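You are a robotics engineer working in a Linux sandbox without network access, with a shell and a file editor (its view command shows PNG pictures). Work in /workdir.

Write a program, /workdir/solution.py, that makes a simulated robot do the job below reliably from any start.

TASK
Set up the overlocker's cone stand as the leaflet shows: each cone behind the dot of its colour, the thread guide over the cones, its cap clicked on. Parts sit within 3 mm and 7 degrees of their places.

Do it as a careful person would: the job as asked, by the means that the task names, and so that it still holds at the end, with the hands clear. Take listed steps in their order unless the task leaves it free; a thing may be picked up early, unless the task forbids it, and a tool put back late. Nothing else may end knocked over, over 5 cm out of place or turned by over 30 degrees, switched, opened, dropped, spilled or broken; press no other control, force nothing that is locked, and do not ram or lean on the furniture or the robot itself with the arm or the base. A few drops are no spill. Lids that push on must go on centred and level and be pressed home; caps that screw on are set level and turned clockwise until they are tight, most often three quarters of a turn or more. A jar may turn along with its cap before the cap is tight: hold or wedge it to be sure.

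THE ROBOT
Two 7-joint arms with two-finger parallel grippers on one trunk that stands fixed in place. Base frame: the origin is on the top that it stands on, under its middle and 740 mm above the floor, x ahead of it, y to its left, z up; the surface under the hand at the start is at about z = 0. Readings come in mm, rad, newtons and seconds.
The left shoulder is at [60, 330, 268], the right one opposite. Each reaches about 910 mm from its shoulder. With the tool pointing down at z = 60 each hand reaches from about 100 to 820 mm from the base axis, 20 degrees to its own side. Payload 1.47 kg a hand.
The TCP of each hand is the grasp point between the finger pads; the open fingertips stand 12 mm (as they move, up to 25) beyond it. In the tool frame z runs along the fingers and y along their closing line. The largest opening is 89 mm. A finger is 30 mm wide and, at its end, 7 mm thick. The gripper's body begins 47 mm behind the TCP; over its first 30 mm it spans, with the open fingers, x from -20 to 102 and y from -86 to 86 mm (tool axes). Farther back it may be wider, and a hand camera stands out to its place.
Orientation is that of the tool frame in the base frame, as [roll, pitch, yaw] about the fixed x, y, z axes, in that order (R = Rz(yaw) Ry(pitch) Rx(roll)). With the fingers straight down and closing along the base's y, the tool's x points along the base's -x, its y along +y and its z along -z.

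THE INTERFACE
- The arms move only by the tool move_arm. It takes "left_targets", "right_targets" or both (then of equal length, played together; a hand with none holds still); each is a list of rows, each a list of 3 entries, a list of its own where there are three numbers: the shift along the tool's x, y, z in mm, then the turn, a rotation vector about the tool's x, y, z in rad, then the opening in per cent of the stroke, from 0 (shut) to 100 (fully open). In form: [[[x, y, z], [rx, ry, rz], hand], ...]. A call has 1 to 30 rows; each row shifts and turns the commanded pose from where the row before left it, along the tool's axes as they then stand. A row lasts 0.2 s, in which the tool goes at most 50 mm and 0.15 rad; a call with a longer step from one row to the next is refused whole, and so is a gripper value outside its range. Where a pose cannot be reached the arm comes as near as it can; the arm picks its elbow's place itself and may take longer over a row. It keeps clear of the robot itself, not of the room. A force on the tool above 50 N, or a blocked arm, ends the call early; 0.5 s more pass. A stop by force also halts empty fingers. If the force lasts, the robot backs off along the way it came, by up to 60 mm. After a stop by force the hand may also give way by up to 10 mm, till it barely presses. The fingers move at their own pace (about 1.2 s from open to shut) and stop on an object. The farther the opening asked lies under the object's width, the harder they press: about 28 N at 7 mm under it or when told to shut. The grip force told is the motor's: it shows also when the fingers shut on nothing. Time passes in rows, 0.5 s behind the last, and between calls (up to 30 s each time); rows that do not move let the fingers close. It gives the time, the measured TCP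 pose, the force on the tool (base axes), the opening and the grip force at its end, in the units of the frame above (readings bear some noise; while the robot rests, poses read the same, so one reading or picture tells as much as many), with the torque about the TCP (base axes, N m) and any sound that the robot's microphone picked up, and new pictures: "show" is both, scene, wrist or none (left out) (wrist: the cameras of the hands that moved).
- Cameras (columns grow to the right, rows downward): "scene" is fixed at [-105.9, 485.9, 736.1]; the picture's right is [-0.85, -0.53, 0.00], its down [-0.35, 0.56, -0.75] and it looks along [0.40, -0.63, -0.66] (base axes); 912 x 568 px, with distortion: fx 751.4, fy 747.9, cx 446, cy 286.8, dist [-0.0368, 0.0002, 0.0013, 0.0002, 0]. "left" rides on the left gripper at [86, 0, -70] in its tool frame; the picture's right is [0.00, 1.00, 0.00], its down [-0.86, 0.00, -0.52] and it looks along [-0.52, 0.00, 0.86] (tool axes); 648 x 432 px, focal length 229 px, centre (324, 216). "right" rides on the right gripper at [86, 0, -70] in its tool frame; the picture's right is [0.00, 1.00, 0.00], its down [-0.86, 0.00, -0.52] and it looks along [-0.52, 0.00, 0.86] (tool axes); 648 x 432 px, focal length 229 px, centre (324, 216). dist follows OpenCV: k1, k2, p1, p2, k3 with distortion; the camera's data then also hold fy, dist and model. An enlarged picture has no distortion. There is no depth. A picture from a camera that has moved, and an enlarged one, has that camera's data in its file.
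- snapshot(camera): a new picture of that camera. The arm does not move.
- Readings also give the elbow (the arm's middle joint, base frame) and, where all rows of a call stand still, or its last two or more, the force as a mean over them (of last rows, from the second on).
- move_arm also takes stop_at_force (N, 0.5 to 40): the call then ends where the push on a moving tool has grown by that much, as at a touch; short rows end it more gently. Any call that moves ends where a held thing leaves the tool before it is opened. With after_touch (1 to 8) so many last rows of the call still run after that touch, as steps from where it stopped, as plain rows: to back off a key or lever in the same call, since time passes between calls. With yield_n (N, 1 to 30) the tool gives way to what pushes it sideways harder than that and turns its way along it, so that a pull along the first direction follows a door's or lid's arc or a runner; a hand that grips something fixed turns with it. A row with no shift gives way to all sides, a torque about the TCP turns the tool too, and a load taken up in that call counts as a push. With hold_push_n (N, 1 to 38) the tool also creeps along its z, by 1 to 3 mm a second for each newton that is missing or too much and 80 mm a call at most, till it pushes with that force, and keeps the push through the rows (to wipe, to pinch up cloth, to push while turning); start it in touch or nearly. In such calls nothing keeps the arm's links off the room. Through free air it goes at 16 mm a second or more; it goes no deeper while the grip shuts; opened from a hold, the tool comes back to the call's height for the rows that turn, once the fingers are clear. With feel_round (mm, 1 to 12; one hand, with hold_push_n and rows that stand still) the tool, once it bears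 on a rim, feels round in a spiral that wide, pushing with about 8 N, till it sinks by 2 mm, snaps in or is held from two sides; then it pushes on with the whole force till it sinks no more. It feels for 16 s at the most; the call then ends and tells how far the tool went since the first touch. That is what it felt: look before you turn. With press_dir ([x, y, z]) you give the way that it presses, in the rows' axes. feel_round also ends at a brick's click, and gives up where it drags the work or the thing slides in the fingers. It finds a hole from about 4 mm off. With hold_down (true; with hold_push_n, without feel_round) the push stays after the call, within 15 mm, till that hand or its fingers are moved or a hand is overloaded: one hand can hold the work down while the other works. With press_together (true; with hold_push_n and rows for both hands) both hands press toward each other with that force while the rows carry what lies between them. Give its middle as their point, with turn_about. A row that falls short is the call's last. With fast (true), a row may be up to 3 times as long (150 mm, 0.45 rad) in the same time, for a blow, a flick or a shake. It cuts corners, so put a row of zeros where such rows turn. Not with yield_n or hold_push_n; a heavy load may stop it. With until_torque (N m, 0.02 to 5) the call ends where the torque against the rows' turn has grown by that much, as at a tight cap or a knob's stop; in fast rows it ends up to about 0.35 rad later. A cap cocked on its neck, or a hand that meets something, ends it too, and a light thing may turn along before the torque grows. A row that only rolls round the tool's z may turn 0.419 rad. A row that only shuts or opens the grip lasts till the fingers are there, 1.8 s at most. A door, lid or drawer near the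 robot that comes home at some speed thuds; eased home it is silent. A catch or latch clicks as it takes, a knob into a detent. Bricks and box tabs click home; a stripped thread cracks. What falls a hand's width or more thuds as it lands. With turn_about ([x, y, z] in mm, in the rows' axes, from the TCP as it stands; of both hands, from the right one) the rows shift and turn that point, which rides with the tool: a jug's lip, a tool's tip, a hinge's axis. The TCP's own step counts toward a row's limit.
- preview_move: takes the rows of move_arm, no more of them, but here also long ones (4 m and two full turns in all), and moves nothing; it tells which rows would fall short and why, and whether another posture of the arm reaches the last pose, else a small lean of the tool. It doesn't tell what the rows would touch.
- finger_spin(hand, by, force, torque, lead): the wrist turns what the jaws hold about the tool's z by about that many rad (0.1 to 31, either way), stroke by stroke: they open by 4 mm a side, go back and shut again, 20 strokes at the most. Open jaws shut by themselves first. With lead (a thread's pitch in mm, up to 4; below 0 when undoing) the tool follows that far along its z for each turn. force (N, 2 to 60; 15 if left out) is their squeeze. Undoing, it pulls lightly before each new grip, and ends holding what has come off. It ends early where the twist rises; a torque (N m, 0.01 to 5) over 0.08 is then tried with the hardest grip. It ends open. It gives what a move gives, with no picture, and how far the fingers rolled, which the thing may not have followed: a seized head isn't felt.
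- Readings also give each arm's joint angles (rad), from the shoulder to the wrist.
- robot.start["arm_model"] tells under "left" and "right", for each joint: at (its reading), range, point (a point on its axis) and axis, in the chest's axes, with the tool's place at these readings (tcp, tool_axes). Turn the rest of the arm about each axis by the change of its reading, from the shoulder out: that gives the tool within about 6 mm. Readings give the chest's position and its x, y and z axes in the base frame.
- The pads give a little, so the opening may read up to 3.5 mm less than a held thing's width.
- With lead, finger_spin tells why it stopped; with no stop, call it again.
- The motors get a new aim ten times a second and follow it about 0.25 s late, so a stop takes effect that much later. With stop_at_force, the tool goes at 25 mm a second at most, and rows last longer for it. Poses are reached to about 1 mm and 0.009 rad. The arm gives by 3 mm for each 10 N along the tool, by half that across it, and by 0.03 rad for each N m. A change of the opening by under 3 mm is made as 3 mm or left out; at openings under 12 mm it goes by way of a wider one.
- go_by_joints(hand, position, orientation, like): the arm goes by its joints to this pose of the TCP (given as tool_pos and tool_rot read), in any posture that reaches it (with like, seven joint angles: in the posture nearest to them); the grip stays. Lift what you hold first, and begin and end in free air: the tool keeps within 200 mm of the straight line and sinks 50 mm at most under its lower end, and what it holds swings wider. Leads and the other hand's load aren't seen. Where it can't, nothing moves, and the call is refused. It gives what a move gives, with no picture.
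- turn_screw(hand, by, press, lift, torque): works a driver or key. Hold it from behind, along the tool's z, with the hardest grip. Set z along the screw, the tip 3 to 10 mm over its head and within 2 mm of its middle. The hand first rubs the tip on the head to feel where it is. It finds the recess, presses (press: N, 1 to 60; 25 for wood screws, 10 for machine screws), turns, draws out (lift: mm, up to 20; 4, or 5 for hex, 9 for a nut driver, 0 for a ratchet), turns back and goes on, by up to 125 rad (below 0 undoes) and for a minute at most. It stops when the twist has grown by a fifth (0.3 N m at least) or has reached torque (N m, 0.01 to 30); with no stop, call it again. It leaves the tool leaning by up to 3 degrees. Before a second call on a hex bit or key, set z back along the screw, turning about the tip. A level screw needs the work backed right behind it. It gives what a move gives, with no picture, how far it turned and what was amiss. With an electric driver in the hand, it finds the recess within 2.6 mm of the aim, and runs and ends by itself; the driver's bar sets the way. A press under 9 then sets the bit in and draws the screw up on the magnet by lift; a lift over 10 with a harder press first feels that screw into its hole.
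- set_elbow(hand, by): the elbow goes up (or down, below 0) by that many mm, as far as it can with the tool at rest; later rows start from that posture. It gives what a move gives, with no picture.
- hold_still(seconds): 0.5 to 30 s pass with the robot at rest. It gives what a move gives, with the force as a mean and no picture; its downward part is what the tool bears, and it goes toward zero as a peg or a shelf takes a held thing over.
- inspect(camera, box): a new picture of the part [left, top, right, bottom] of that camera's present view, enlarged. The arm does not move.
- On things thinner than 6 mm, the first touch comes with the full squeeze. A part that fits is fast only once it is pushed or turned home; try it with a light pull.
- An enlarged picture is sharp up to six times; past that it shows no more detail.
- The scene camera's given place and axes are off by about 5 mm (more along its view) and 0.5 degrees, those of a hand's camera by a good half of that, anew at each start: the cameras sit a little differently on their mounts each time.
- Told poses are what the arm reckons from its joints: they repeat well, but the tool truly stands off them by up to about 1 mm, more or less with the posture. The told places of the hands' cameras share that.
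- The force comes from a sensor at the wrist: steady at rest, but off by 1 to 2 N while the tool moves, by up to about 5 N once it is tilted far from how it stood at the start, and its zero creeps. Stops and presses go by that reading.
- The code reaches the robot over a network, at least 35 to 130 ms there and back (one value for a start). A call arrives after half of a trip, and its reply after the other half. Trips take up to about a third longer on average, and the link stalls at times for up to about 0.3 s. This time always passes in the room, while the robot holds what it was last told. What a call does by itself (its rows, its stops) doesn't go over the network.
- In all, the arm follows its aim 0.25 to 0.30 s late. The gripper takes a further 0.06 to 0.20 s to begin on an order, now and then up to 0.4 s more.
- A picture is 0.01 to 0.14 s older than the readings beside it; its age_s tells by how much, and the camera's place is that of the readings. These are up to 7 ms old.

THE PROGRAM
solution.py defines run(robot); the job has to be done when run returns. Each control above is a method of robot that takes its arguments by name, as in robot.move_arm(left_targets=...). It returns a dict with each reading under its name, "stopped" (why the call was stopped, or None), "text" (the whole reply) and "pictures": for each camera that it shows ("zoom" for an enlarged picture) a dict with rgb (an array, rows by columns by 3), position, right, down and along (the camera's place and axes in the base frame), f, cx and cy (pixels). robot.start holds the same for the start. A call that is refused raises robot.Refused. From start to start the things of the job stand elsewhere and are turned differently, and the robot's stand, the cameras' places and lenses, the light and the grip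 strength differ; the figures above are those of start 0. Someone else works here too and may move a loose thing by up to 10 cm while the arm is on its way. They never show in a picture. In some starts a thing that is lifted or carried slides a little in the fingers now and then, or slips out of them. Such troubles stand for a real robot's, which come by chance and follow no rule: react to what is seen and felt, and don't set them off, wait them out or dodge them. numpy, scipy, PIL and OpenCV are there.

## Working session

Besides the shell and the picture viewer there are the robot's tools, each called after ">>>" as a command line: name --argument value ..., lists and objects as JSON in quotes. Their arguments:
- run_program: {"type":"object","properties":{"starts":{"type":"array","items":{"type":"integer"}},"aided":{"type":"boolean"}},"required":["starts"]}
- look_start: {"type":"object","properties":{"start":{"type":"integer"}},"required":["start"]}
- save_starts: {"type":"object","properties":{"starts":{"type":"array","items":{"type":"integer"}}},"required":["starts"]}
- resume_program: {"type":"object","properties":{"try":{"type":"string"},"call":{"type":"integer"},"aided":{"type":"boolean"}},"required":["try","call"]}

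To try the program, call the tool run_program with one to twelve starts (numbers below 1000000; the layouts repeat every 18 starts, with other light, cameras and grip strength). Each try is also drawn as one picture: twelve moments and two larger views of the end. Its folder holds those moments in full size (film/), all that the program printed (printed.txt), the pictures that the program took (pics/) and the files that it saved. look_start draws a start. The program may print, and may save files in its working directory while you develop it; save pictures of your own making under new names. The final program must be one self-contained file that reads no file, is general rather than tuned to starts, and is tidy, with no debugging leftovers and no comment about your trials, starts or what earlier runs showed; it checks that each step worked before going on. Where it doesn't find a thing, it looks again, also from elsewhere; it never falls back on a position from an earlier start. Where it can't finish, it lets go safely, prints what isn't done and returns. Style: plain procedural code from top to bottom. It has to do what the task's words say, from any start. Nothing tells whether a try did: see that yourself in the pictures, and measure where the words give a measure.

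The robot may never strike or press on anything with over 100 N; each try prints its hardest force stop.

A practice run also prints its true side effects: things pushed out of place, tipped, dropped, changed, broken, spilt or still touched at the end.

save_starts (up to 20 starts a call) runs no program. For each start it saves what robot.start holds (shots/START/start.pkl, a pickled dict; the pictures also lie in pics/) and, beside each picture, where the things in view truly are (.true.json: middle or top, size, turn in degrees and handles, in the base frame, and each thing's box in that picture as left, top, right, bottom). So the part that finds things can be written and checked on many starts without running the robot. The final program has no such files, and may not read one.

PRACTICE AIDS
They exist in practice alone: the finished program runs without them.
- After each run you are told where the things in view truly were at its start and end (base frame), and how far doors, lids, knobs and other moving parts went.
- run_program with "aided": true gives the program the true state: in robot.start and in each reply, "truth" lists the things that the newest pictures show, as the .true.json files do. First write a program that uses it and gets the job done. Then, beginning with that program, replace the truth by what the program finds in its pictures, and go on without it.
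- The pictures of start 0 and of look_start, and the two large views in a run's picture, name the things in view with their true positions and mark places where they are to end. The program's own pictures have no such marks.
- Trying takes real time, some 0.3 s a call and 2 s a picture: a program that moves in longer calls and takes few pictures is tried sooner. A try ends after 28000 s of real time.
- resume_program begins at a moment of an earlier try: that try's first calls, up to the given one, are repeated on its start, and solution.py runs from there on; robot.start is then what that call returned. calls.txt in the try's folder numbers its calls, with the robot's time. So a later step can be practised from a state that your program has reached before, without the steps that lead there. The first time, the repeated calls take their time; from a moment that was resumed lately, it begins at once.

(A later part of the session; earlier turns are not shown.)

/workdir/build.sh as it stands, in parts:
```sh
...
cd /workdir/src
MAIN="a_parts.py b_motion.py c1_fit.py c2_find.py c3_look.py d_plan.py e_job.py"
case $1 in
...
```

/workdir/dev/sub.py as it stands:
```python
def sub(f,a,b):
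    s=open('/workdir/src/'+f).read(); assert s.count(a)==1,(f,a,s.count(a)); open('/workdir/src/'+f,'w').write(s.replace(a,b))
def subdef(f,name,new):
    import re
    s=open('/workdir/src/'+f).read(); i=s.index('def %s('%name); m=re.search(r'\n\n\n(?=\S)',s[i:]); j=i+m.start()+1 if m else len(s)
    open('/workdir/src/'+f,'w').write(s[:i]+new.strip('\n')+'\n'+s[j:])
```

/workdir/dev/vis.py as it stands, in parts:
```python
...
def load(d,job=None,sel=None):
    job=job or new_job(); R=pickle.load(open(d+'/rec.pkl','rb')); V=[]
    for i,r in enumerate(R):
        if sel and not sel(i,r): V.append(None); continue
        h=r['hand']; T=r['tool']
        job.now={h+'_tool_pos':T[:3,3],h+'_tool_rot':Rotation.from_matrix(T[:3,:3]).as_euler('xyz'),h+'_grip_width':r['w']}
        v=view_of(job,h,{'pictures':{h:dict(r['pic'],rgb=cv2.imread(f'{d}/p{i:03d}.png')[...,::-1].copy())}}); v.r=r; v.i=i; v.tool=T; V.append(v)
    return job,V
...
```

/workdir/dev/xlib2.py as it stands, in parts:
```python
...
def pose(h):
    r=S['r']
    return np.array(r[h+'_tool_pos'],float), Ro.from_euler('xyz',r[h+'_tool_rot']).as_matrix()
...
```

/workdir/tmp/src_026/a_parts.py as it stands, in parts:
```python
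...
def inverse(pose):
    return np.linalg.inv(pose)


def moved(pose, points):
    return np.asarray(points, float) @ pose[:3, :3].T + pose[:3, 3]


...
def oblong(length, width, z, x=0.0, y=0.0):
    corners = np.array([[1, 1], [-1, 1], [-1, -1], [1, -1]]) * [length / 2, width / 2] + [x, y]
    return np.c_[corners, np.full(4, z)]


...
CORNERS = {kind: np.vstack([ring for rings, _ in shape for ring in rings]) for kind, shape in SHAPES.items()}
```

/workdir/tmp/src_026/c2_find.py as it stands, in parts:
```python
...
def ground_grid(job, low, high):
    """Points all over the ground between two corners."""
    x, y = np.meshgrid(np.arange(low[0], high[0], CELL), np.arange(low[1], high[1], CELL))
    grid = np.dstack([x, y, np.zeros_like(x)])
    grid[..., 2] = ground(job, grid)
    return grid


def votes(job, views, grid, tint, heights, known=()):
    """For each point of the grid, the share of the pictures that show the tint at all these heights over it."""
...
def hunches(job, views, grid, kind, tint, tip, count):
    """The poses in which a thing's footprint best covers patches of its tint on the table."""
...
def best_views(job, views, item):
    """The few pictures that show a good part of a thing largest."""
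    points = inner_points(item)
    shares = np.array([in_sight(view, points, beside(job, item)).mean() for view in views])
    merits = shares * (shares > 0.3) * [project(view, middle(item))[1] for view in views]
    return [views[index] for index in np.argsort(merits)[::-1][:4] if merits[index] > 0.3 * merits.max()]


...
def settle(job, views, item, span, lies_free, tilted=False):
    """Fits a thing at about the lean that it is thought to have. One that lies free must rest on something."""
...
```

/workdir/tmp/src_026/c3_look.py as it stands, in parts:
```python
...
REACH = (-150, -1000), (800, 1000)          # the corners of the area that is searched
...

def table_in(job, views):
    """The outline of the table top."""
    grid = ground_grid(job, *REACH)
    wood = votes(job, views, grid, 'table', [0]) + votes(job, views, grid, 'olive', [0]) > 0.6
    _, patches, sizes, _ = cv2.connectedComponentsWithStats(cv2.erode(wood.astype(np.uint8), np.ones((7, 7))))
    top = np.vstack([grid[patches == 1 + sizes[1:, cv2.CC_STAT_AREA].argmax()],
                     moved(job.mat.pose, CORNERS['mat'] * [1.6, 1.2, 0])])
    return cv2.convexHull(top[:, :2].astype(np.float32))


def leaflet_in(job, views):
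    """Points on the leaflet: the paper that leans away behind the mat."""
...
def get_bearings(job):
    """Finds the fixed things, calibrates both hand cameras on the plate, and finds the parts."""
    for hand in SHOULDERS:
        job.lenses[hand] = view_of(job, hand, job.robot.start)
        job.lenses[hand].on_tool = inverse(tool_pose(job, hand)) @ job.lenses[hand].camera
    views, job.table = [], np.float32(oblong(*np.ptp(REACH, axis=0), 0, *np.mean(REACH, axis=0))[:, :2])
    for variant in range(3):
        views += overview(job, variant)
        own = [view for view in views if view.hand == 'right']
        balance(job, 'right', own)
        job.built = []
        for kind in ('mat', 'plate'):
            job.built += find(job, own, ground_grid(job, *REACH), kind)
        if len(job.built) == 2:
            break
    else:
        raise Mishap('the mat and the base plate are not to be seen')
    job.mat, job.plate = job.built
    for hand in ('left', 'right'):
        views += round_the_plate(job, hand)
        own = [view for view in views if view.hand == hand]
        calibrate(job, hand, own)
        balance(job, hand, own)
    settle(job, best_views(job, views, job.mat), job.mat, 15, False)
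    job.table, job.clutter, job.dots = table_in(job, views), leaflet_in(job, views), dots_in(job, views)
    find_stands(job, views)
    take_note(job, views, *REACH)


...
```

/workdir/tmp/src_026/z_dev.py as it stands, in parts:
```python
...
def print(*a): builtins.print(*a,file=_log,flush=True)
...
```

```bash
cd /workdir && cat src/e_job.py; cat src/z_dev.py src/z_rec.py; cat dev/sub.py dev/rp.py dev/sum.sh
```

```text
# ---------------------------------------------------------------- taking and placing a part

def is_holding(job, hand, kind):
    narrowest = max(2.5, HANDLING[kind].width - 9)
    return job.now[hand + '_gripper_force'] > 1.5 and narrowest < job.now[hand + '_grip_width'] < HANDLING[kind].widest


def let_go(job, hand, opening):
    job.held = None
    set_fingers(job, hand, opening)


def take(job, plan):
    """Looks at the part again and again on the way to it, and lifts it, unless the looks call for another plan."""
    hand, handling = plan.hand, HANDLING[plan.item.kind]
    job.trying = (hand, plan.take.flipped), plan.take.tool
    travel(job, hand, raised(job, plan.take.tool), plan.take.flipped)
    job.opening[hand] = handling.wide
    if not look_again(job, plan):
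        return
    item = plan.item
    if not in_reach(job, hand, plan.take.tool):
        job.barred.append(job.trying)
        return
    standoff = fingertips(handling.width) - moved(inverse(plan.grip), CORNERS[item.kind])[:, 2].min()
    line(job, hand, shift(z=standoff + 50) @ plan.take.tool)
    if not measure_loose(job, hand, item):
        raise Mishap('it is not where it was seen')
    fresh = stances(job, hand, item.kind, item.pose, plan.grip, item).get(plan.take.flipped)
    if not fresh or fresh.cost > plan.take.cost + 15 or np.abs(fresh.tool - plan.take.tool)[:3, :3].max() > 0.45:
        rise(job, hand)
        return
    plan.take, tool = fresh, fresh.tool
    line(job, hand, tool @ shift(z=-standoff - 12))
    if fresh.opening != handling.wide:
        set_fingers(job, hand, fresh.opening)
    # The fingers feel for the ground beside a thing that lies on it.
    lying = 0.9 < lean(item.pose) < 2.3
    line(job, hand, shift(z=-2 * lying) @ tool, step=3 if lying else 5, touch=4 if lying else 6)
    if tool_pose(job, hand)[2, 3] > tool[2, 3] + 3:
        raise Mishap('the fingers met something on the way down')
    set_fingers(job, hand, handling.squeeze if plan.put else max(0, handling.squeeze - 3))
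    job.now = job.robot.hold_still(seconds=0.8)
    if not is_holding(job, hand, item.kind):
        raise Mishap('the fingers did not close on it as they should')
    forget(job, item)
    job.held, job.tries = plan, 0
    if line(job, hand, job.aim[hand] @ shift(z=-28), step=5, touch=12):
        job.held = None
        raise Mishap('it does not come free')
    rise(job, hand, hang_of(plan.grip))


def carry(job, plan, pose):
    """Brings the held part over a pose. Returns the stance there."""
    take_stock(job)
    put = stances(job, plan.hand, plan.item.kind, pose, plan.grip).get(plan.take.flipped)
    if put is None:
        raise Mishap('the hand has no room there')
    job.trying = (plan.hand, put.flipped), put.tool
    travel(job, plan.hand, raised(job, put.tool, hang_of(plan.grip)), put.flipped)
    return put


def set_down(job, plan, pose):
    """Lowers the held part till it rests at this pose, and lets it go."""
    hand, kind = plan.hand, plan.item.kind
    put = carry(job, plan, pose)
    pose = pose @ turn(z=put.spin)
    line(job, hand, shift(z=50) @ pose @ plan.grip)
    measure_grip(job, plan)
    if lean(pose) < 0.5 and any(apart(home, pose) < 6 for home in homes(job, kind)) and kind != 'guide':
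        ease_in(job, hand, kind, pose, plan.grip)
    else:
        line(job, hand, shift(z=35) @ pose @ plan.grip)
        line(job, hand, shift(z=-3) @ pose @ plan.grip, step=3, touch=3)
    let_go(job, hand, put.opening)
    job.things.append(thing(kind, pose, plan.item.colour))
    take_stock(job)
    rise(job, hand)


def put_back(job, plan):
    """Sets the held part down where it came from, or else on a clear piece of the mat."""
    kind, pose = plan.item.kind, plan.item.pose
    rise(job, plan.hand, hang_of(plan.grip))
    take_stock(job)
    if job.tries > 3 or plan.take.flipped not in stances(job, plan.hand, kind, pose, plan.grip):
        rests = rests_in(kind, plan.grip) + [np.eye(4)]
        pose = next(clear_places(job, plan, rests, job.aim[plan.hand]), [pose])[0]
    set_down(job, plan, pose)


def ease_in(job, hand, kind, seat, grip):
    """Lowers the held part into its seat by feel. Returns whether it went all the way."""
    handling = HANDLING[kind]
    mouth, bottom = handling.depth, handling.short

    def height():
        return (inverse(seat) @ tool_pose(job, hand) @ inverse(grip))[2, 3]

    def lower(to, step):
        way = seat[:3, 2] * (to - (inverse(seat) @ job.aim[hand] @ inverse(grip))[2, 3])
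        return line(job, hand, shift(*way) @ job.aim[hand], step, touch=5)

    line(job, hand, seat @ shift(z=mouth + 7) @ grip)
    if lower(mouth - 5, 1.5) and height() > mouth - 4:
        press(job, hand, seat, 9, feel_round=4)
        if height() > mouth - 2.5:
            return False
    for _ in range(4):
        if height() < bottom + 10 or not lower(bottom + 6, 5):
            if not lower(bottom if bottom else -5, 2):
                return True
        if height() < bottom + 3:
            return True
        press(job, hand, seat, 10, seconds=0.8, yield_n=2)
    return height() < bottom + 3


def click_on(job, hand, seat):
    """Presses the held cap till it snaps. Returns whether it did."""
    for force in (16, 26):
        if 'snap' not in job.heard:
            press(job, hand, seat, force, seconds=1.6)
    return 'snap' in job.heard


def true_up(job, plan, slot, spin):
    """Centres a held cone, which has play on its holder, now that it shows right beside the plate."""
    for _ in range(2):
        measure_grip(job, plan)
        measure_seat(job, plan, slot)
        goal = job.seat @ spin @ plan.grip
        if apart(goal, tool_pose(job, plan.hand)) < 0.9:
            return
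        line(job, plan.hand, shift(z=5) @ goal, step=3, touch=6)
        line(job, plan.hand, shift(z=-4) @ goal, step=1.5, touch=4)


def count_in(job, placed, slot):
    forget(job, placed)
    job.built.append(placed)
    job.fitted[placed.kind, slot] = placed
    take_stock(job)


def put_in(job, plan, slot):
    """Carries the held part to its seat, fits it, lets go, and looks whether it sits there."""
    hand, kind = plan.hand, plan.item.kind
    handling = HANDLING[kind]
    put = carry(job, plan, job.seat @ shift(z=handling.short))
    spin = turn(z=put.spin)
    # The guide's arm would hide the mast from the camera, so that look is from one side.
    aside = 35 if kind == 'guide' else 0
    job.heard = ''
    for attempt in range(2):
        line(job, hand, job.seat @ spin @ shift(0, aside, handling.depth + handling.gap) @ plan.grip)
        measure_grip(job, plan, attempt + job.tries > 0)
        measure_seat(job, plan, slot)
        if aside or plan.grip[2, 2] > -0.98:
            line(job, hand, job.seat @ spin @ shift(z=handling.depth + 25) @ plan.grip)
        is_in = ease_in(job, hand, kind, job.seat @ spin, plan.grip)
        if kind == 'cap':
            is_in = 'snap' in job.heard or is_in and click_on(job, hand, job.seat)
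        if is_in:
            break
        line(job, hand, shift(z=handling.depth + 15) @ job.aim[hand])
    else:
        raise Mishap('it does not go into its seat')
    if kind == 'cone':
        true_up(job, plan, slot, spin)
    let_go(job, hand, put.opening)
    placed = thing(kind, job.seat, plan.item.colour)
    top = job.seat[2, 3] + max(handling.height, handling.depth)
    line(job, hand, shift(z=top + 65 - job.aim[hand][2, 3]) @ job.aim[hand])
    if not sits(job, hand, placed) and kind != 'cap':
        raise Mishap('it does not sit in its place')
    count_in(job, placed, slot)
    rise(job, hand)


def recover(job):
    """Gets the hands clear after a mishap.

    A part that is still held is kept for another try or two and then put back; one that got away
    is looked for.
    """
    kind, plan = job.wanted[0], job.held
    job.aim = {hand: tool_pose(job, hand) for hand in SHOULDERS}
    if plan and not is_holding(job, plan.hand, kind):
        job.held = job.trying = None
    if job.trying:
        job.barred.append(job.trying)
        job.trying = None
    if job.held:
        job.tries += 1
        rise(job, plan.hand, hang_of(plan.grip))
        if job.tries >= 3:
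            put_back(job, plan)
        return
    for hand in job.at_work:
        let_go(job, hand, max(job.opening[hand], HANDLING[kind].narrow))
        rise(job, hand)
    look_around(job, min(job.at_work))


def advance(job, slot):
    """Takes the wanted part one stage nearer to its seat. Returns False if there is no way to."""
    items = like_things(job)
    for item in items:
        is_there = np.linalg.norm(item.pose[:3, 3] - job.seat[:3, 3]) < (12 if item.kind == 'guide' else 4)
        if is_there and lean(item.pose) < 0.15 and item.score > 0.42 and item.kind != 'cap':
            count_in(job, item, slot)
            return True
    if not job.held:
        take_stock(job)
        fallen = [item for item in items if lean(item.pose) > 0.9 or item.pose[2, 3] > 25]
        plan = plan_part(job, fallen, job.seat) or plan_part(job, items, job.seat)
        if plan is None:
            return False
        take(job, plan)
    if job.held and job.held.put:
        put_in(job, job.held, slot)
    elif job.held:
        set_down(job, job.held, job.held.stop)
    return True


def fit_part(job, kind, slot):
    """Gets one part into its place, trying afresh after each mishap. Returns whether it is there."""
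    job.wanted = kind, job.dots[slot] if kind == 'cone' else None
    job.seat, job.barred, job.trying = seat_of(job, kind, slot), [], None
    surveys, troubled = 0, False
    for _ in range(36):
        try:
            if troubled:
                recover(job)
            troubled = False
            if not advance(job, slot):
                surveys += 1
                if surveys > 4:
                    break
                for item in like_things(job):
                    forget(job, item)
                    job.refuted.append(item)
                job.refuted = job.refuted * (surveys != 3)
                survey(job, surveys)
        except (Mishap, job.robot.Refused) as mishap:
            print(f'{kind} {slot + 1}: {mishap}')
            troubled = True
        if (kind, slot) in job.fitted:
            return True
    return False


def stand_clear(job):
    """Puts back what is still held and takes the hands out of the way."""
    for _ in range(3):
        try:
            job.aim = {hand: tool_pose(job, hand) for hand in SHOULDERS}
            if job.held:
                job.tries += 2
                put_back(job, job.held)
            for hand in job.at_work:
                set_fingers(job, hand, max(job.opening[hand], 30))
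                rise(job, hand)
                park(job, hand)
            return
        except (Mishap, job.robot.Refused) as mishap:
            print(f'standing clear: {mishap}')


STEPS = ([(kind, slot) for kind in ('pin', 'felt', 'holder', 'cone') for slot in range(4)]
         + [(kind, 0) for kind in ('thick mast', 'thin mast', 'guide', 'cap')])


def run(robot):
    job = SimpleNamespace(robot=robot, now=robot.start, heard='', at_work=set(SHOULDERS), held=None, tries=0,
                          things=[], built=[], fitted={}, refuted=[], clutter=np.zeros((0, 3)), tallest=180.0,
                          wanted=None, seat=None, lenses={}, whites={}, opening={hand: STROKE for hand in SHOULDERS},
                          mounts={hand: np.eye(4) for hand in SHOULDERS})
    job.aim = {hand: tool_pose(job, hand) for hand in SHOULDERS}
    to_do = list(STEPS)
    try:
        get_bearings(job)
        while to_do and fit_part(job, *to_do[0]):
            to_do.pop(0)
    except (Mishap, robot.Refused) as mishap:
        print(mishap)
    stand_clear(job)
    if to_do:
        print('Not done:', ', '.join(f'{kind} {slot + 1}' for kind, slot in to_do))
    else:
        print('The cone stand is set up.')


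# ---- dev wrapper
import builtins,traceback,time
_log=open('log.txt','w')
np.set_printoptions(precision=1,suppress=True,linewidth=200)
def print(*a): builtins.print(*a,file=_log,flush=True)
_KNOWN=('time','text','pictures','truth','arm_model','stopped','head pan, tilt')
class _Spy:
    def __init__(s,r): s.r=r; s.n=0; s.start=r.start; s.Refused=r.Refused
    def __getattr__(s,name):
        def f(**k):
            s.n+=1; h=k.get('hand') or k.get('camera') or ('left' if 'left_targets' in k else 'right')
            try: r=getattr(s.r,name)(**k)
            except s.r.Refused as e: _REP.append(None); print('#%d REFUSED'%s.n,name,str(e)[:200],np.array(k.get('position',0))); raise
            _REP.append(_pack(r))
            if name=='preview_move':
                if 'every row' not in r['text']: print('#%d preview'%s.n,r['text'][:250])
            elif name not in('snapshot','inspect','hold_still'):
                ex={a:b for a,b in r.items() if not a.startswith(('left_','right_','chest','right joints','left joints','stopped in')) and a not in _KNOWN}
                opt={a:b for a,b in k.items() if a in('stop_at_force','hold_push_n','feel_round','yield_n')}
                print('   #%d %.0fs %s %s'%(s.n,r['time'],h[0],'J' if name=='go_by_joints' else 'm'),np.array(r[h+'_tool_pos']),'F',np.array(r[h+'_contact_force']),'w',r[h+'_grip_width'],r[h+'_gripper_force'],list(opt.values()) or '',np.array(r[h+'_joint angles']) if name=='go_by_joints' else '',(r['stopped'] or '')[:90].replace('the force on the tool changed by as much as was asked','touch'),ex or '')
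            return r
        return f
_run,_take,_fit,_carry=run,take,fit_part,carry
def take(job,plan):
    print(' take',_d(plan.item),plan.hand,'cost %.0f'%plan.cost,'flip',plan.take.flipped,'put' if plan.put else 'stop %s L%.1f'%(plan.stop[:3,3],lean(plan.stop)),'toollean %.2f pitch %.2f'%(np.pi-lean(plan.take.tool),np.arctan2(-plan.grip[0,2],-plan.grip[2,2])))
    return _take(job,plan)
_DROPS=set()
def carry(job,plan,pose):
    key=(plan.item.kind,sum(k==plan.item.kind for k,_ in job.fitted))
    if key in _DROPS and plan.put:
        _DROPS.discard(key); hand=plan.hand; goal=raised(job,plan.put.tool,hang_of(plan.grip))
        try: swing(job,hand,arc(hand,job.aim[hand],goal,plan.take.flipped,5)[_RNG.integers(0,4)],plan.take.flipped)
        except Mishap: pass
        job.held=None; job.opening[hand]=HANDLING[key[0]].wide
        line(job,hand,shift(*_RNG.normal(0,20,2))@job.aim[hand]@turn(0,*_RNG.normal(0,.12,2)),step=6); job.held=plan; print('INJECTED DROP',key,job.aim[hand][:3,3]); raise Mishap('it slipped out of the fingers')
    return _carry(job,plan,pose)
def fit_part(job,kind,slot):
    print('==',kind,slot,'real %.0f cpu %.0f'%(time.time()-_T0,time.process_time())); return _fit(job,kind,slot)
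def run(robot):
    global _RNG
    _RNG=np.random.default_rng(int(robot.start['pictures']['left']['rgb'].sum()))
    if INJECT: _DROPS.update(INJECT(_RNG))
    try: _run(_Spy(robot))
    except Exception: print('CRASH',traceback.format_exc())
INJECT=None


# ---- dev recording
import pickle,time,copy
_REP=[]; _N=[0]; _T0=time.time()
def _pack(r):
    r=dict(r)
    if r.get('pictures'): r['pictures']={k:dict(p,rgb=cv2.imencode('.png',p['rgb'],[cv2.IMWRITE_PNG_COMPRESSION,1])[1]) for k,p in r['pictures'].items()}
    return r
def _state(job):
    s=SimpleNamespace(**{k:v for k,v in vars(job).items() if k not in('robot','skins','lenses','now')})
    s.now={k:v for k,v in job.now.items() if k!='pictures'}
    s.lenses={h:SimpleNamespace(f=v.f,centre=v.centre,on_tool=v.on_tool,rgb=np.zeros((432,648,0))) for h,v in job.lenses.items()}
    return s
def _d(it): return '%s%s(%.0f,%.0f,%.0f)%s s%.2f'%(it.kind,'/'+it.colour[0] if it.colour else '',*middle(it),' L%.2f'%lean(it.pose) if lean(it.pose)>.06 else '',it.score)
def _rv(T): return (Rotation.from_matrix(T[:3,:3]).as_rotvec()*100).round(1)
def _recorded(name):
    f=globals()[name]
    def g(job,*a):
        _N[0]+=1; n=_N[0]; before=pickle.dumps((_state(job),a)); _REP.clear(); old=list(job.things); t0=time.process_time()
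        g0=a[0].grip if name=='measure_grip' else None; s0=job.seat; p0=a[1].pose if name in('measure_loose','sits') else None
        out=None
        try: out=f(job,*a); return out
        finally:
            pickle.dump(dict(name=name,before=before,replies=list(_REP),start=_pack(job.robot.start) if name=='get_bearings' else None),open('v%03d_%s.pkl'%(n,name),'wb'))
            if name=='measure_grip': d=inverse(g0)@a[0].grip; m='d %s r %s s%.2f'%(d[:3,3],_rv(d),_S[0])
            elif name=='measure_seat': d=inverse(s0)@seat_of(job,a[0].item.kind,a[1]); m='d %s r %s s%s'%(d[:3,3],_rv(d),['%.2f'%s for s in _S[::-1][:2]])
            elif p0 is not None: d=inverse(p0)@a[1].pose; m='%s d %s r %s %s'%(_d(a[1]),d[:3,3],_rv(d),out)
            else: m=' '.join(['-'+_d(i) for i in old if not any(i is j for j in job.things)]+['+'+_d(i) for i in job.things if not any(i is j for j in old)])
            if name in('measure_loose','sits','measure_grip','look_around','survey'):
                T=[t for r in _REP if r for t in (r.get('truth') or [])]; w=job.wanted
                T={tuple(t['centre']):t for t in T if _NAME[w[0]] in t['name'] and (not w[1] or w[1] in t['name'])}
                it=a[1] if p0 is not None else thing(w[0],tool_pose(job,a[0].hand)@inverse(a[0].grip)) if name=='measure_grip' else None
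                if it and T:
                    c=moved(it.pose,(CORNERS[it.kind].min(axis=0)+CORNERS[it.kind].max(axis=0))/2); t=min(T.values(),key=lambda t:np.linalg.norm(c-t['centre']))
                    m+=' ERR %s tilt %.0f/%s'%(c-t['centre'],np.degrees(lean(it.pose)),t['tilt'])
                    if name=='sits': m+=' TRUE %s'%(list(map(int,t['centre'])),)
                elif T: m+=' TRUE '+' '.join('%s/%s'%(tuple(map(int,k)),t['tilt']) for k,t in T.items() if not any(b.kind==w[0] and np.linalg.norm(middle(b)[:2]-k[:2])<8 for b in job.built))
            if name=='get_bearings': m+=' BUILT '+' '.join(_d(i) for i in job.built)+' %s %s'%(getattr(job,'dots',''),{h:M[:3,3] for h,M in job.mounts.items()})
            print('  v%03d %s [%.0fs] %s'%(n,name,time.process_time()-t0,m)); _S.clear()
    globals()[name]=g
_NAME={'pin':'spool pin','felt':'felt','holder':'holder','cone':'overlock cone','thick mast':'thick','thin mast':'thin','guide':'guide','cap':'cap'}
_S=[]; _fit0=fit
def fit(*a,**k):
    s=_fit0(*a,**k); _S.append(s); return s
for _n in 'get_bearings survey look_around look_again measure_loose measure_grip measure_seat sits'.split(): _recorded(_n)
def sub(f,a,b):
    s=open('/workdir/src/'+f).read(); assert s.count(a)==1,(f,a,s.count(a)); open('/workdir/src/'+f,'w').write(s.replace(a,b))
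def subdef(f,name,new):
    import re
    s=open('/workdir/src/'+f).read(); i=s.index('def %s('%name); m=re.search(r'\n\n\n(?=\S)',s[i:]); j=i+m.start()+1 if m else len(s)
    open('/workdir/src/'+f,'w').write(s[:i]+new.strip('\n')+'\n'+s[j:])
"""replay harness: job,args,views=replay('runs/021_start48',29)"""
import pickle,glob,os,sys,time,numpy as np,cv2
from types import SimpleNamespace as NS
np.set_printoptions(precision=1,suppress=True,linewidth=200)
for _f in 'a_parts b_motion c1_fit c2_find c3_look d_plan e_job'.split(): exec(compile(open(f'/workdir/src/{_f}.py').read(),_f,'exec'),globals())
class Ref(Exception): pass
def unpack(r):
    if r and r.get('pictures'): r=dict(r,pictures={k:dict(p,rgb=cv2.imdecode(p['rgb'],1)) for k,p in r['pictures'].items()})
    return r
class Fake:
    Refused=Ref
    def __init__(s,R,start): s.R=list(R); s.start=unpack(start)
    def __getattr__(s,name):
        def f(**k):
            r=s.R.pop(0)
            if r is None: raise Ref()
            return unpack(r)
        return f
VIEWS=[]; _vo=view_of
def view_of(*a): v=_vo(*a); VIEWS.append(v); return v
def path(d,n): return glob.glob(f'/workdir/runs/{d}/v{n:03d}_*.pkl')[0]
def restore(f):
    r=pickle.load(open(f,'rb')); job,a=pickle.loads(r['before']); job.robot=Fake(r['replies'],r['start']); VIEWS.clear()
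    if not hasattr(job,'whites'): job.whites={}
    for i in job.built:
        if i.kind=='block': i.kind='low block'
    if job.built: take_stock(job)
    return r['name'],job,a
def replay(d,n=None):
    name,job,a=restore(path(d,n) if n else d); out=globals()[name](job,*a); return job,a,list(VIEWS),out
def pictures(d,n=None):
    """state before the call and its views, without running it"""
    name,job,a=restore(path(d,n) if n else d); V=[]
    for r in job.robot.R:
        if r and r.get('pictures'):
            r=unpack(r); h=min(SHOULDERS,key=lambda h:np.linalg.norm(np.array(job.now[h+'_tool_pos'])-list(r['pictures'].values())[0]['position'])); V.append(_vo(job,h,r))
        elif r and 'left_tool_pos' in r: job.now=r
    return job,a,V
def draw(view,items,others=[],img=None,col=(0,255,255)):
    img=view.rgb[...,::-1].copy() if img is None else img
    for it in items:
        p,_=outline(view,it,[o for o in others if o is not it])
        for u in project(view,p)[0]: cv2.circle(img,tuple(int(round(x*16)) for x in u),14,col,-1,cv2.LINE_AA,4)
    return img
def sheet(ims,cols,scale=1,out='/workdir/tmp/m.png'):
    ims=[cv2.resize(im,(int(648*scale),int(432*scale)),interpolation=cv2.INTER_AREA) for im in ims]
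    while len(ims)%cols: ims.append(ims[0]*0)
    cv2.imwrite(out,np.vstack([np.hstack(ims[i:i+cols]) for i in range(0,len(ims),cols)]))
def label(im,s): cv2.putText(im,s,(5,26),0,0.9,(255,0,255),2); return im
def ds(it): return '%s%s(%.0f,%.0f,%.0f)%s s%.2f'%(it.kind,'/'+it.colour[0] if it.colour else '',*middle(it),' L%.2f'%lean(it.pose) if lean(it.pose)>.06 else '',it.score)
def rv(T): return (Rotation.from_matrix(T[:3,:3]).as_rotvec()*100).round(1)
_restore0=restore
def restore(f):
    name,job,a=_restore0(f); m='/workdir/tmp/mounts_%s.pkl'%f.split('/')[-2]
    if name!='get_bearings' and os.path.exists(m): job.mounts=pickle.load(open(m,'rb'))
    return name,job,a
#!/bin/bash
# sum.sh RUN : mishaps and endings per start
for d in /workdir/runs/$1_*; do echo "=== $(basename $d) $(grep -c '^ take' $d/log.txt) takes, last: $(grep '^==' $d/log.txt | tail -1)"
grep -v '^   #' $d/log.txt | grep -v 'REFUSED\|look_again\| take\|measure_seat\|measure_grip\|measure_loose.*True\|sits.*True\|^==\|get_bearings\|preview' | cut -c1-${2:-170} | uniq -c | awk '{ if ($1==1) $1=""; print }' | head -${3:-14}; done
```

```bash
cd /workdir && for f in dev/t_mat.py dev/t3.py dev/t2.py dev/recal.py dev/first.py dev/mock.py; do echo "--- $f"; cat $f; done; ls runs | tail -30; ls tmp | head -80; df -h /workdir | tail -1; nproc
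```

```text
--- dev/t_mat.py
exec(open('/workdir/dev/rp.py').read())
for f in sorted(glob.glob('/workdir/tmp/bear_*.pkl')):
    job,V=pickle.load(open(f,'rb')); job.things=[]; t=time.time()
    rel=lambda p:(inverse(job.plate.pose)@p)[:3,3]
    old=job.mat.pose; job.built=[job.plate]; table=job.table; job.table=np.float32(oblong(*np.ptp(REACH, axis=0), 0, *np.mean(REACH, axis=0))[:, :2])
    P=hunches(job,V,ground_grid(job,*REACH),'mat','olive',0,2)
    m=thing('mat',P[0]); s=fit(V,m,[job.plate],m.pose,(3,3,0.1,0,0,0.01),(20,20,0))
    print(f[-15:-4],rel(old),[rel(p) for p in P[::2]],rel(m.pose),'%.2f %.3f %.1fs'%(s,heading(m.pose),time.time()-t),table.min(axis=0),table.max(axis=0))
--- dev/t3.py
exec(open('/workdir/dev/rp.py').read())
ims=[]
for arg in sys.argv[1:]:
    d,ns=arg.split(':')
    for n in map(int,ns.split(',')):
        job,a,V=pictures(d,n); im=V[0].rgb[...,::-1]; im=(255*(im/255.)**0.6).astype(np.uint8)
        ims.append(label(im.copy(),d[-2:]+' '+path(d,n).split('/')[-1][:-4]))
sheet(ims,3,0.8)
--- dev/t2.py
exec(open('/workdir/dev/rp.py').read())
d=sys.argv[1]; ims=[]
for n in map(int,sys.argv[2:]):
    job,a,V,out=replay(d,n); name=path(d,n).split('/')[-1]
    plan=a[0]; v=V[0]
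    held=thing(plan.item.kind,tool_pose(job,plan.hand)@inverse(plan.grip))
    im=cv2.resize(v.rgb[...,::-1],None,fx=1,fy=1)
    im=draw(v,[held],[],im,(0,255,255))
    if 'seat' in name: im=draw(v,[i for i in job.built if i.kind!='mat'],job.built[1:]+[held],im,(0,0,255))
    ims.append(label(im,name[:-4]))
    print(name,v.f,held.pose[:3,3],rv(held.pose),job.seat[:3,3],rv(job.seat),tool_pose(job,plan.hand)[:3,3],rv(tool_pose(job,plan.hand)@DOWN))
sheet(ims,2,1.2)
--- dev/recal.py
exec(open('/workdir/dev/rp.py').read())
take_note=lambda *a:None
for d in sys.argv[1:]:
    job,a,V,out=replay(d,1)
    pickle.dump(job.mounts,open(f'/workdir/tmp/mounts_{d}.pkl','wb'))
    V=V[2:]
    for v in V: v.edges={}; v.tints={}
    job.robot=None; pickle.dump((job,V),open(f'/workdir/tmp/bear_{d}.pkl','wb'))
--- dev/first.py
"""first.py: redo fixtures + first take_note on cached bearings"""
exec(open('/workdir/dev/rp.py').read())
for f in sys.argv[1:]:
    job,V=pickle.load(open(f'/workdir/tmp/bear_{f}.pkl','rb')); job.built=job.built[:2]; job.things=[]; t=time.time()
    find_stands(job,V)
    take_note(job,V,*REACH)
    print(f,'%.0fs'%(time.time()-t),' '.join('%s%s %.2f'%(b.kind[:4],(inverse(job.plate.pose)@b.pose)[:2,3].round(),b.score) for b in job.built[2:]))
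    from collections import Counter
    n=Counter(i.kind for i in job.things); print('   missing',{k:c-n[k] for k,c in dict(cone=4,holder=4,felt=4,pin=4,guide=1,cap=1,**{'thin mast':1,'thick mast':1}).items() if n[k]!=c},'|',' '.join(ds(i) for i in job.things if i.score<.42 or lean(i.pose)>.06))
--- dev/mock.py
"""kinematic mock with stubbed vision: mock.py START [cover KIND N]"""
import sys,os,pickle,json,time,numpy as np
from scipy.spatial.transform import Rotation as Ro
for f in 'a_parts b_motion c1_fit c2_find c3_look d_plan e_job'.split(): exec(compile(open(f'/workdir/src/{f}.py').read(),f,'exec'),globals())
np.set_printoptions(precision=1,suppress=True,linewidth=200)
NAMES={'spool pin':'pin','felt cushion':'felt','cone holder':'holder'}
def start_of(i):
    s=pickle.load(open(f'/workdir/shots/{i}/start.pkl','rb'))
    s['truth']=sum([json.load(open(f'/workdir/shots/{i}/pics/000_{c}.true.json'))['things'] for c in ('scene','left','right')],[]); return s
class R:
    Refused=KeyError
    def __init__(x,s): x.start=s; x.cur=dict(s,stopped=None,text=''); x.job=None
    def go_by_joints(x,hand,position,orientation,like):
        x.cur=dict(x.cur,**{hand+'_tool_pos':position,hand+'_tool_rot':orientation,hand+'_joint angles':like}); return x.cur
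    def move_arm(x,**k):
        h='left' if 'left_targets' in k else 'right'; p=np.array(x.cur[h+'_tool_pos']); M=Ro.from_euler('xyz',x.cur[h+'_tool_rot']).as_matrix()
        assert len(k[h+'_targets'])<=30
        for d,r,o in k[h+'_targets']:
            assert np.linalg.norm(d)<=50 and np.linalg.norm(r)<=.15 and 0<=o<=100
            p=p+M@d; M=M@Ro.from_rotvec(r).as_matrix()
        json.dumps(k)
        x.cur=dict(x.cur,**{h+'_tool_pos':list(p),h+'_tool_rot':list(Ro.from_matrix(M).as_euler('xyz')),h+'_grip_width':max(o*.892,HANDLING[x.job.wanted[0]].width if x.job.wanted else 0),h+'_gripper_force':20,'heard':'snap'}); return x.cur
    def hold_still(x,**k): return x.cur
    def preview_move(x,**k): return {'text':'every row is in reach'}
def get_bearings(job):
    job.robot.job=job; truth=job.robot.start['truth']; pins=[t['centre'] for t in truth if t['name']=='spool pin']
    x=pins[0][0]; y=[p[1] for p in pins]; y0=min((0,50,100,150,200,300),key=lambda d:sum(min(abs(v-d-17-52*k) for k in range(4)) for v in y))
    job.plate=thing('plate',shift(x+25,y0-200,9)); job.mat=thing('mat',shift(x+100.8,y0-200,0)); job.dots=COLOURS
    job.built+=[job.mat,job.plate,thing('rack',shift(x,y0+95,9)),thing('tall block',shift(x+175,y0-35,9)),thing('low block',shift(x+125,y0-355,9)),thing('rests',shift(x+205,y0-200,9))]
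    job.clutter=np.array([[x+288+d,y0+v,30+2*d] for d in range(0,60,15) for v in range(-400,1,15)],float)
    job.things+=[thing('thick mast',shift(x+175,y0-35,9)),thing('thin mast',shift(x+125,y0-355,9)),thing('guide',shift(x+205,y0-200,21)),thing('cap',shift(x+190,y0-560,9))]+[thing('pin',shift(x,y0+17+52*k,9)) for k in range(4)]
    for t in truth:
        k=NAMES.get(t['name'],'cone' if 'overlock cone' in t['name'] else None)
        if k and k!='pin':
            o=thing(k,shift(*t['centre'])@shift(z=-HANDLING[k].height/2),t['name'].split()[0] if k=='cone' else None)
            if not any(p.kind==k and apart(p.pose,o.pose)<10 for p in job.things): job.things.append(o)
    for k,c,n in PARTS:
        for j in range(n-sum((t.kind,t.colour)==(k,c) for t in job.things)): job.things.append(thing(k,shift(x+160,y0-480+j*60+(k=='holder')*520,9),c))
    take_stock(job)
look_again=measure_loose=sits=lambda *a:True
measure_grip=measure_seat=look_around=survey=lambda *a:None
_take=take
def show(plan): return ' '.join(map(str,(plan.item.kind,middle(plan.item),'L%.1f h%.1f'%(lean(plan.item.pose),heading(plan.item.pose)),plan.hand,'cost %.0f'%plan.cost,'flip',plan.take.flipped,'put' if plan.put else 'stop %s L%.1f'%(plan.stop[:3,3],lean(plan.stop)),'toollean %.2f pitch %.2f'%(np.pi-lean(plan.take.tool),np.arctan2(-plan.grip[0,2],-plan.grip[2,2])))))
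def take(job,plan):
    if len(sys.argv)<3: print(' take',show(plan))
    return _take(job,plan)
_fit=fit_part; TM=[]
def fit_part(job,kind,slot):
    if len(sys.argv)>2 and kind in sys.argv[2].split(',') and slot==(2 if kind in('pin','holder','cone','felt') else 0):
        rng=np.random.default_rng(1); col=job.dots[slot] if kind=='cone' else None; seat=seat_of(job,kind,slot); job.barred=[]
        it=[t for t in job.things if (t.kind,t.colour)==(kind,col)][0]; keep=it.pose; res=[]
        while len(res)<int(sys.argv[3]):
            p=np.array([job.plate.pose[0,3]+rng.uniform(-160,230),job.plate.pose[1,3]+rng.uniform(-450,450),0]); p[2]=ground(job,p[None])[0]
            tip=rng.choice([t for t in RESTS.get(kind,[0]) if t>1] or [0]); it.pose=shift(*p)@turn(z=rng.uniform(0,6.3))@resting(kind,tip); take_stock(job)
            P=moved(it.pose,SKINS[kind]); O=np.vstack([q for i,q in job.skins if i is not it]+[COLUMN*[62,62,1]+[60,y,0] for y in(330,-330)])[::3]
            if np.linalg.norm(P[::4,None,:2]-O[:,:2],axis=2).min()<4 or np.ptp(ground(job,P))>0 or min(radius(h,it.pose) for h in SHOULDERS)<70: continue
            t=time.time(); take_stock(job); plan=plan_part(job,[it],seat); res.append("none" if not plan else plan.stops); TM.append(time.time()-t)
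            if not plan or len(sys.argv)>4: print('  %.1fs'%(time.time()-t),show(plan) if plan else ('NONE',kind,middle(it),'L%.1f h%.1f'%(lean(it.pose),heading(it.pose)),'gap %.0f'%np.linalg.norm(P[::4,None,:2]-O[:,:2],axis=2).min()))
        print(kind,{k:res.count(k) for k in set(res)},"tmax %.0f"%max(TM)); it.pose=keep
    return _fit(job,kind,slot)
t=time.time(); run(R(start_of(int(sys.argv[1])))); print('%.0fs'%(time.time()-t))
021_start49
021_start51
021_start52
021_start53
022_start54
022_start55
022_start56
022_start57
022_start58
022_start59
022_start60
022_start62
023_start55
024_start55
025_start63
025_start64
025_start65
025_start66
025_start68
025_start69
025_start72
025_start73
027_start74
027_start75
027_start76
027_start77
027_start78
027_start79
027_start80
027_start83
a.py
a.txt
b.txt
bear_025_start63.pkl
bear_025_start64.pkl
bear_025_start65.pkl
bear_025_start66.pkl
bear_025_start68.pkl
bear_025_start69.pkl
bear_025_start72.pkl
bear_025_start73.pkl
bear_027_start74.pkl
bear_027_start75.pkl
bear_027_start76.pkl
bear_027_start77.pkl
bear_027_start78.pkl
bear_027_start79.pkl
bear_027_start80.pkl
bear_027_start83.pkl
cal_014_start0.pkl
cal_014_start11.pkl
cal_014_start14.pkl
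cal_014_start7.pkl
cal_018_start18.pkl
cal_018_start22.pkl
cal_018_start23.pkl
cal_018_start24.pkl
cal_018_start25.pkl
cal_018_start27.pkl
cal_018_start29.pkl
cal_018_start32.pkl
col.py
e.py
f1.txt
f2.txt
felt.py
found_014_start0.pkl
found_014_start11.pkl
found_014_start14.pkl
found_014_start7.pkl
found_018_start18.pkl
found_018_start22.pkl
found_018_start23.pkl
found_018_start24.pkl
found_018_start25.pkl
found_018_start27.pkl
found_018_start29.pkl
found_018_start32.pkl
g1.py
g2.py
g3.py
g4.py
g5.py
g6.py
g7.py
he0l.pkl
he0r.pkl
ik1.py
leaf.png
m.png
m1.png
mem.txt
mock0.txt
mock1.txt
mock10.txt
mock11.txt
mock12.txt
mock13.txt
mock14.txt
mock15.txt
mock16.txt
mock17.txt
mock2.txt
mock3.txt
mock4.txt
mock5.txt
mock6.txt
mock7.txt
mock8.txt
mock9.txt
/dev/vda        252G  7.7G   74G  10% /
2
```

```bash
cd /workdir && export OMP_NUM_THREADS=1 OPENBLAS_NUM_THREADS=1 && cat > tmp/e.py <<'EOF'
exec(open('dev/sub.py').read())
subdef('c3_look.py','table_in','''
def measure_mat(job, views):
    """Finds the mat anew, now that the plate and the cameras are known."""
    job.built = [job.plate]
    job.mat.pose = (hunches(job, views, ground_grid(job, *REACH), 'mat', 'olive', 0, 1) + [job.mat.pose])[0]
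    fit(views, job.mat, job.built, job.mat.pose, (3, 3, 0.1, 0, 0, 0.01), (20, 20, 0))
    job.built = [job.mat, job.plate]


def table_in(job, views):
    """The outline of the table top: the patch of its colour that lies round the mat."""
    grid = ground_grid(job, *REACH)
    on_mat = cv2.dilate((grid[..., 2] > 0).astype(np.uint8), np.ones((21, 21)))
    wood = on_mat | (votes(job, views, grid, 'table', [0]) > 0.6)
    _, patches = cv2.connectedComponents(cv2.erode(wood, np.ones((7, 7))))
    top = np.vstack([grid[patches == patches[grid[..., 2] > 0].max()],
                     moved(job.mat.pose, CORNERS['mat'] * [1.6, 1.2, 0])])
    return cv2.convexHull(top[:, :2].astype(np.float32))
''')
sub('c3_look.py',"    settle(job, best_views(job, views, job.mat), job.mat, 15, False)\n","    measure_mat(job, views)\n")
EOF
python3 tmp/e.py; cat > dev/t_mat.py <<'EOF'
exec(open('/workdir/dev/rp.py').read())
ims=[]
for f in sorted(glob.glob('/workdir/tmp/bear_*.pkl')):
    job,V=pickle.load(open(f,'rb')); job.things=[]; t=time.time()
    rel=lambda p:(inverse(job.plate.pose)@p)[:3,3]
    job.table=np.float32(oblong(*np.ptp(REACH, axis=0), 0, *np.mean(REACH, axis=0))[:, :2]); job.clutter=np.zeros((0,3))
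    measure_mat(job,V); T=table_in(job,V)[:,0]; C=leaflet_in(job,V); p=job.plate.pose[:2,3]
    print(f[-15:-4],p,rel(job.mat.pose),T.min(axis=0)-p,T.max(axis=0)-p,C.min(axis=0)[:2]-p,C.max(axis=0)[:2]-p)
    grid=ground_grid(job,*REACH); im=np.dstack([votes(job,V,grid,t,[0]) for t in('white','olive','table')]); im=(im*255).astype(np.uint8).copy()
    cv2.polylines(im,[((T-REACH[0])/CELL).astype(np.int32)],True,(0,255,255),2); ims.append(cv2.resize(im,None,fx=.6,fy=.6))
cv2.imwrite('/workdir/tmp/m.png',np.vstack([np.hstack(ims[:8]),np.hstack(ims[8:16])]))
EOF
python3 dev/t_mat.py
```

```text
025_start63 [ 257.3 -199.8] [75.2 -2.  -9.4] [-323.3 -593.2] [483.7 588.8] [ 264.7 -320.2] [408.7 195.8]
025_start64 [ 257.1 -199.5] [73.8 -1.4 -9.5] [-323.1 -590.5] [480.9 591.5] [ 240.9 -320.5] [408.9 195.5]
025_start65 [257.1  99.8] [74.9 -0.1 -9.3] [-329.1 -592.8] [480.9 589.2] [ 252.9 -223.8] [408.9 328.2]
025_start66 [ 257.2 -200.5] [74.7 -2.4 -8.7] [-326.2 -592.5] [486.8 589.5] [ 264.8 -175.5] [408.8 328.5]
025_start68 [ 256.9 -100.1] [74.7 -0.2 -9.2] [-325.9 -593.9] [481.1 615.1] [ 241.1 -227.9] [409.1 312.1]
025_start69 [ 257.2 -150.3] [74.4 -1.5 -8.6] [-320.2 -591.7] [483.8 593.3] [ 264.8 -225.7] [420.8 326.3]
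025_start72 [ 207.1 -200.6] [74.6 -1.6 -8.9] [-321.1 -595.4] [476.9 592.6] [ 230.9 -307.4] [410.9 256.6]
025_start73 [ 207.3 -199.7] [74.2 -2.8 -8.9] [-321.3 -590.3] [479.7 591.7] [ 242.7 -320.3] [410.7 231.7]
027_start74 [257.2 -48.9] [75.4 -0.6 -9.4] [-368.2 -600.1] [480.8 623.9] [ 252.8 -327.1] [408.8 152.9]
027_start75 [ 257.2 -199.9] [75.2 -0.2 -8.7] [-323.2 -596.1] [483.8 594.9] [ 264.8 -248.1] [408.8 291.9]
027_start76 [ 256.3 -199.9] [74.8  0.5 -9.9] [-325.3 -590.1] [481.7 591.9] [ 241.7 -236.1] [409.7 303.9]
027_start77 [ 257.  -200.5] [74.9  0.6 -9.1] [-326.  -592.5] [481.  592.5] [ 241.  -319.5] [409.  184.5]
027_start78 [257.1  -0.9] [75.3  0.7 -9.1] [-359.1 -594.1] [480.9 590.9] [ 264.9 -243.1] [408.9 284.9]
027_start79 [ 255.6 -200.3] [75.4 -0.4 -8.7] [-330.6 -589.7] [479.4 592.3] [ 230.4 -319.7] [410.4 172.3]
027_start80 [ 256.8 -199.8] [76.5 -0.7 -9.3] [-331.8 -593.2] [481.2 591.8] [ 241.2 -308.2] [409.2 279.8]
027_start83 [256.7 100. ] [75.6  1.5 -9.1] [-334.7 -590. ] [478.3 592. ] [ 253.3 -212. ] [409.3 304. ]
```

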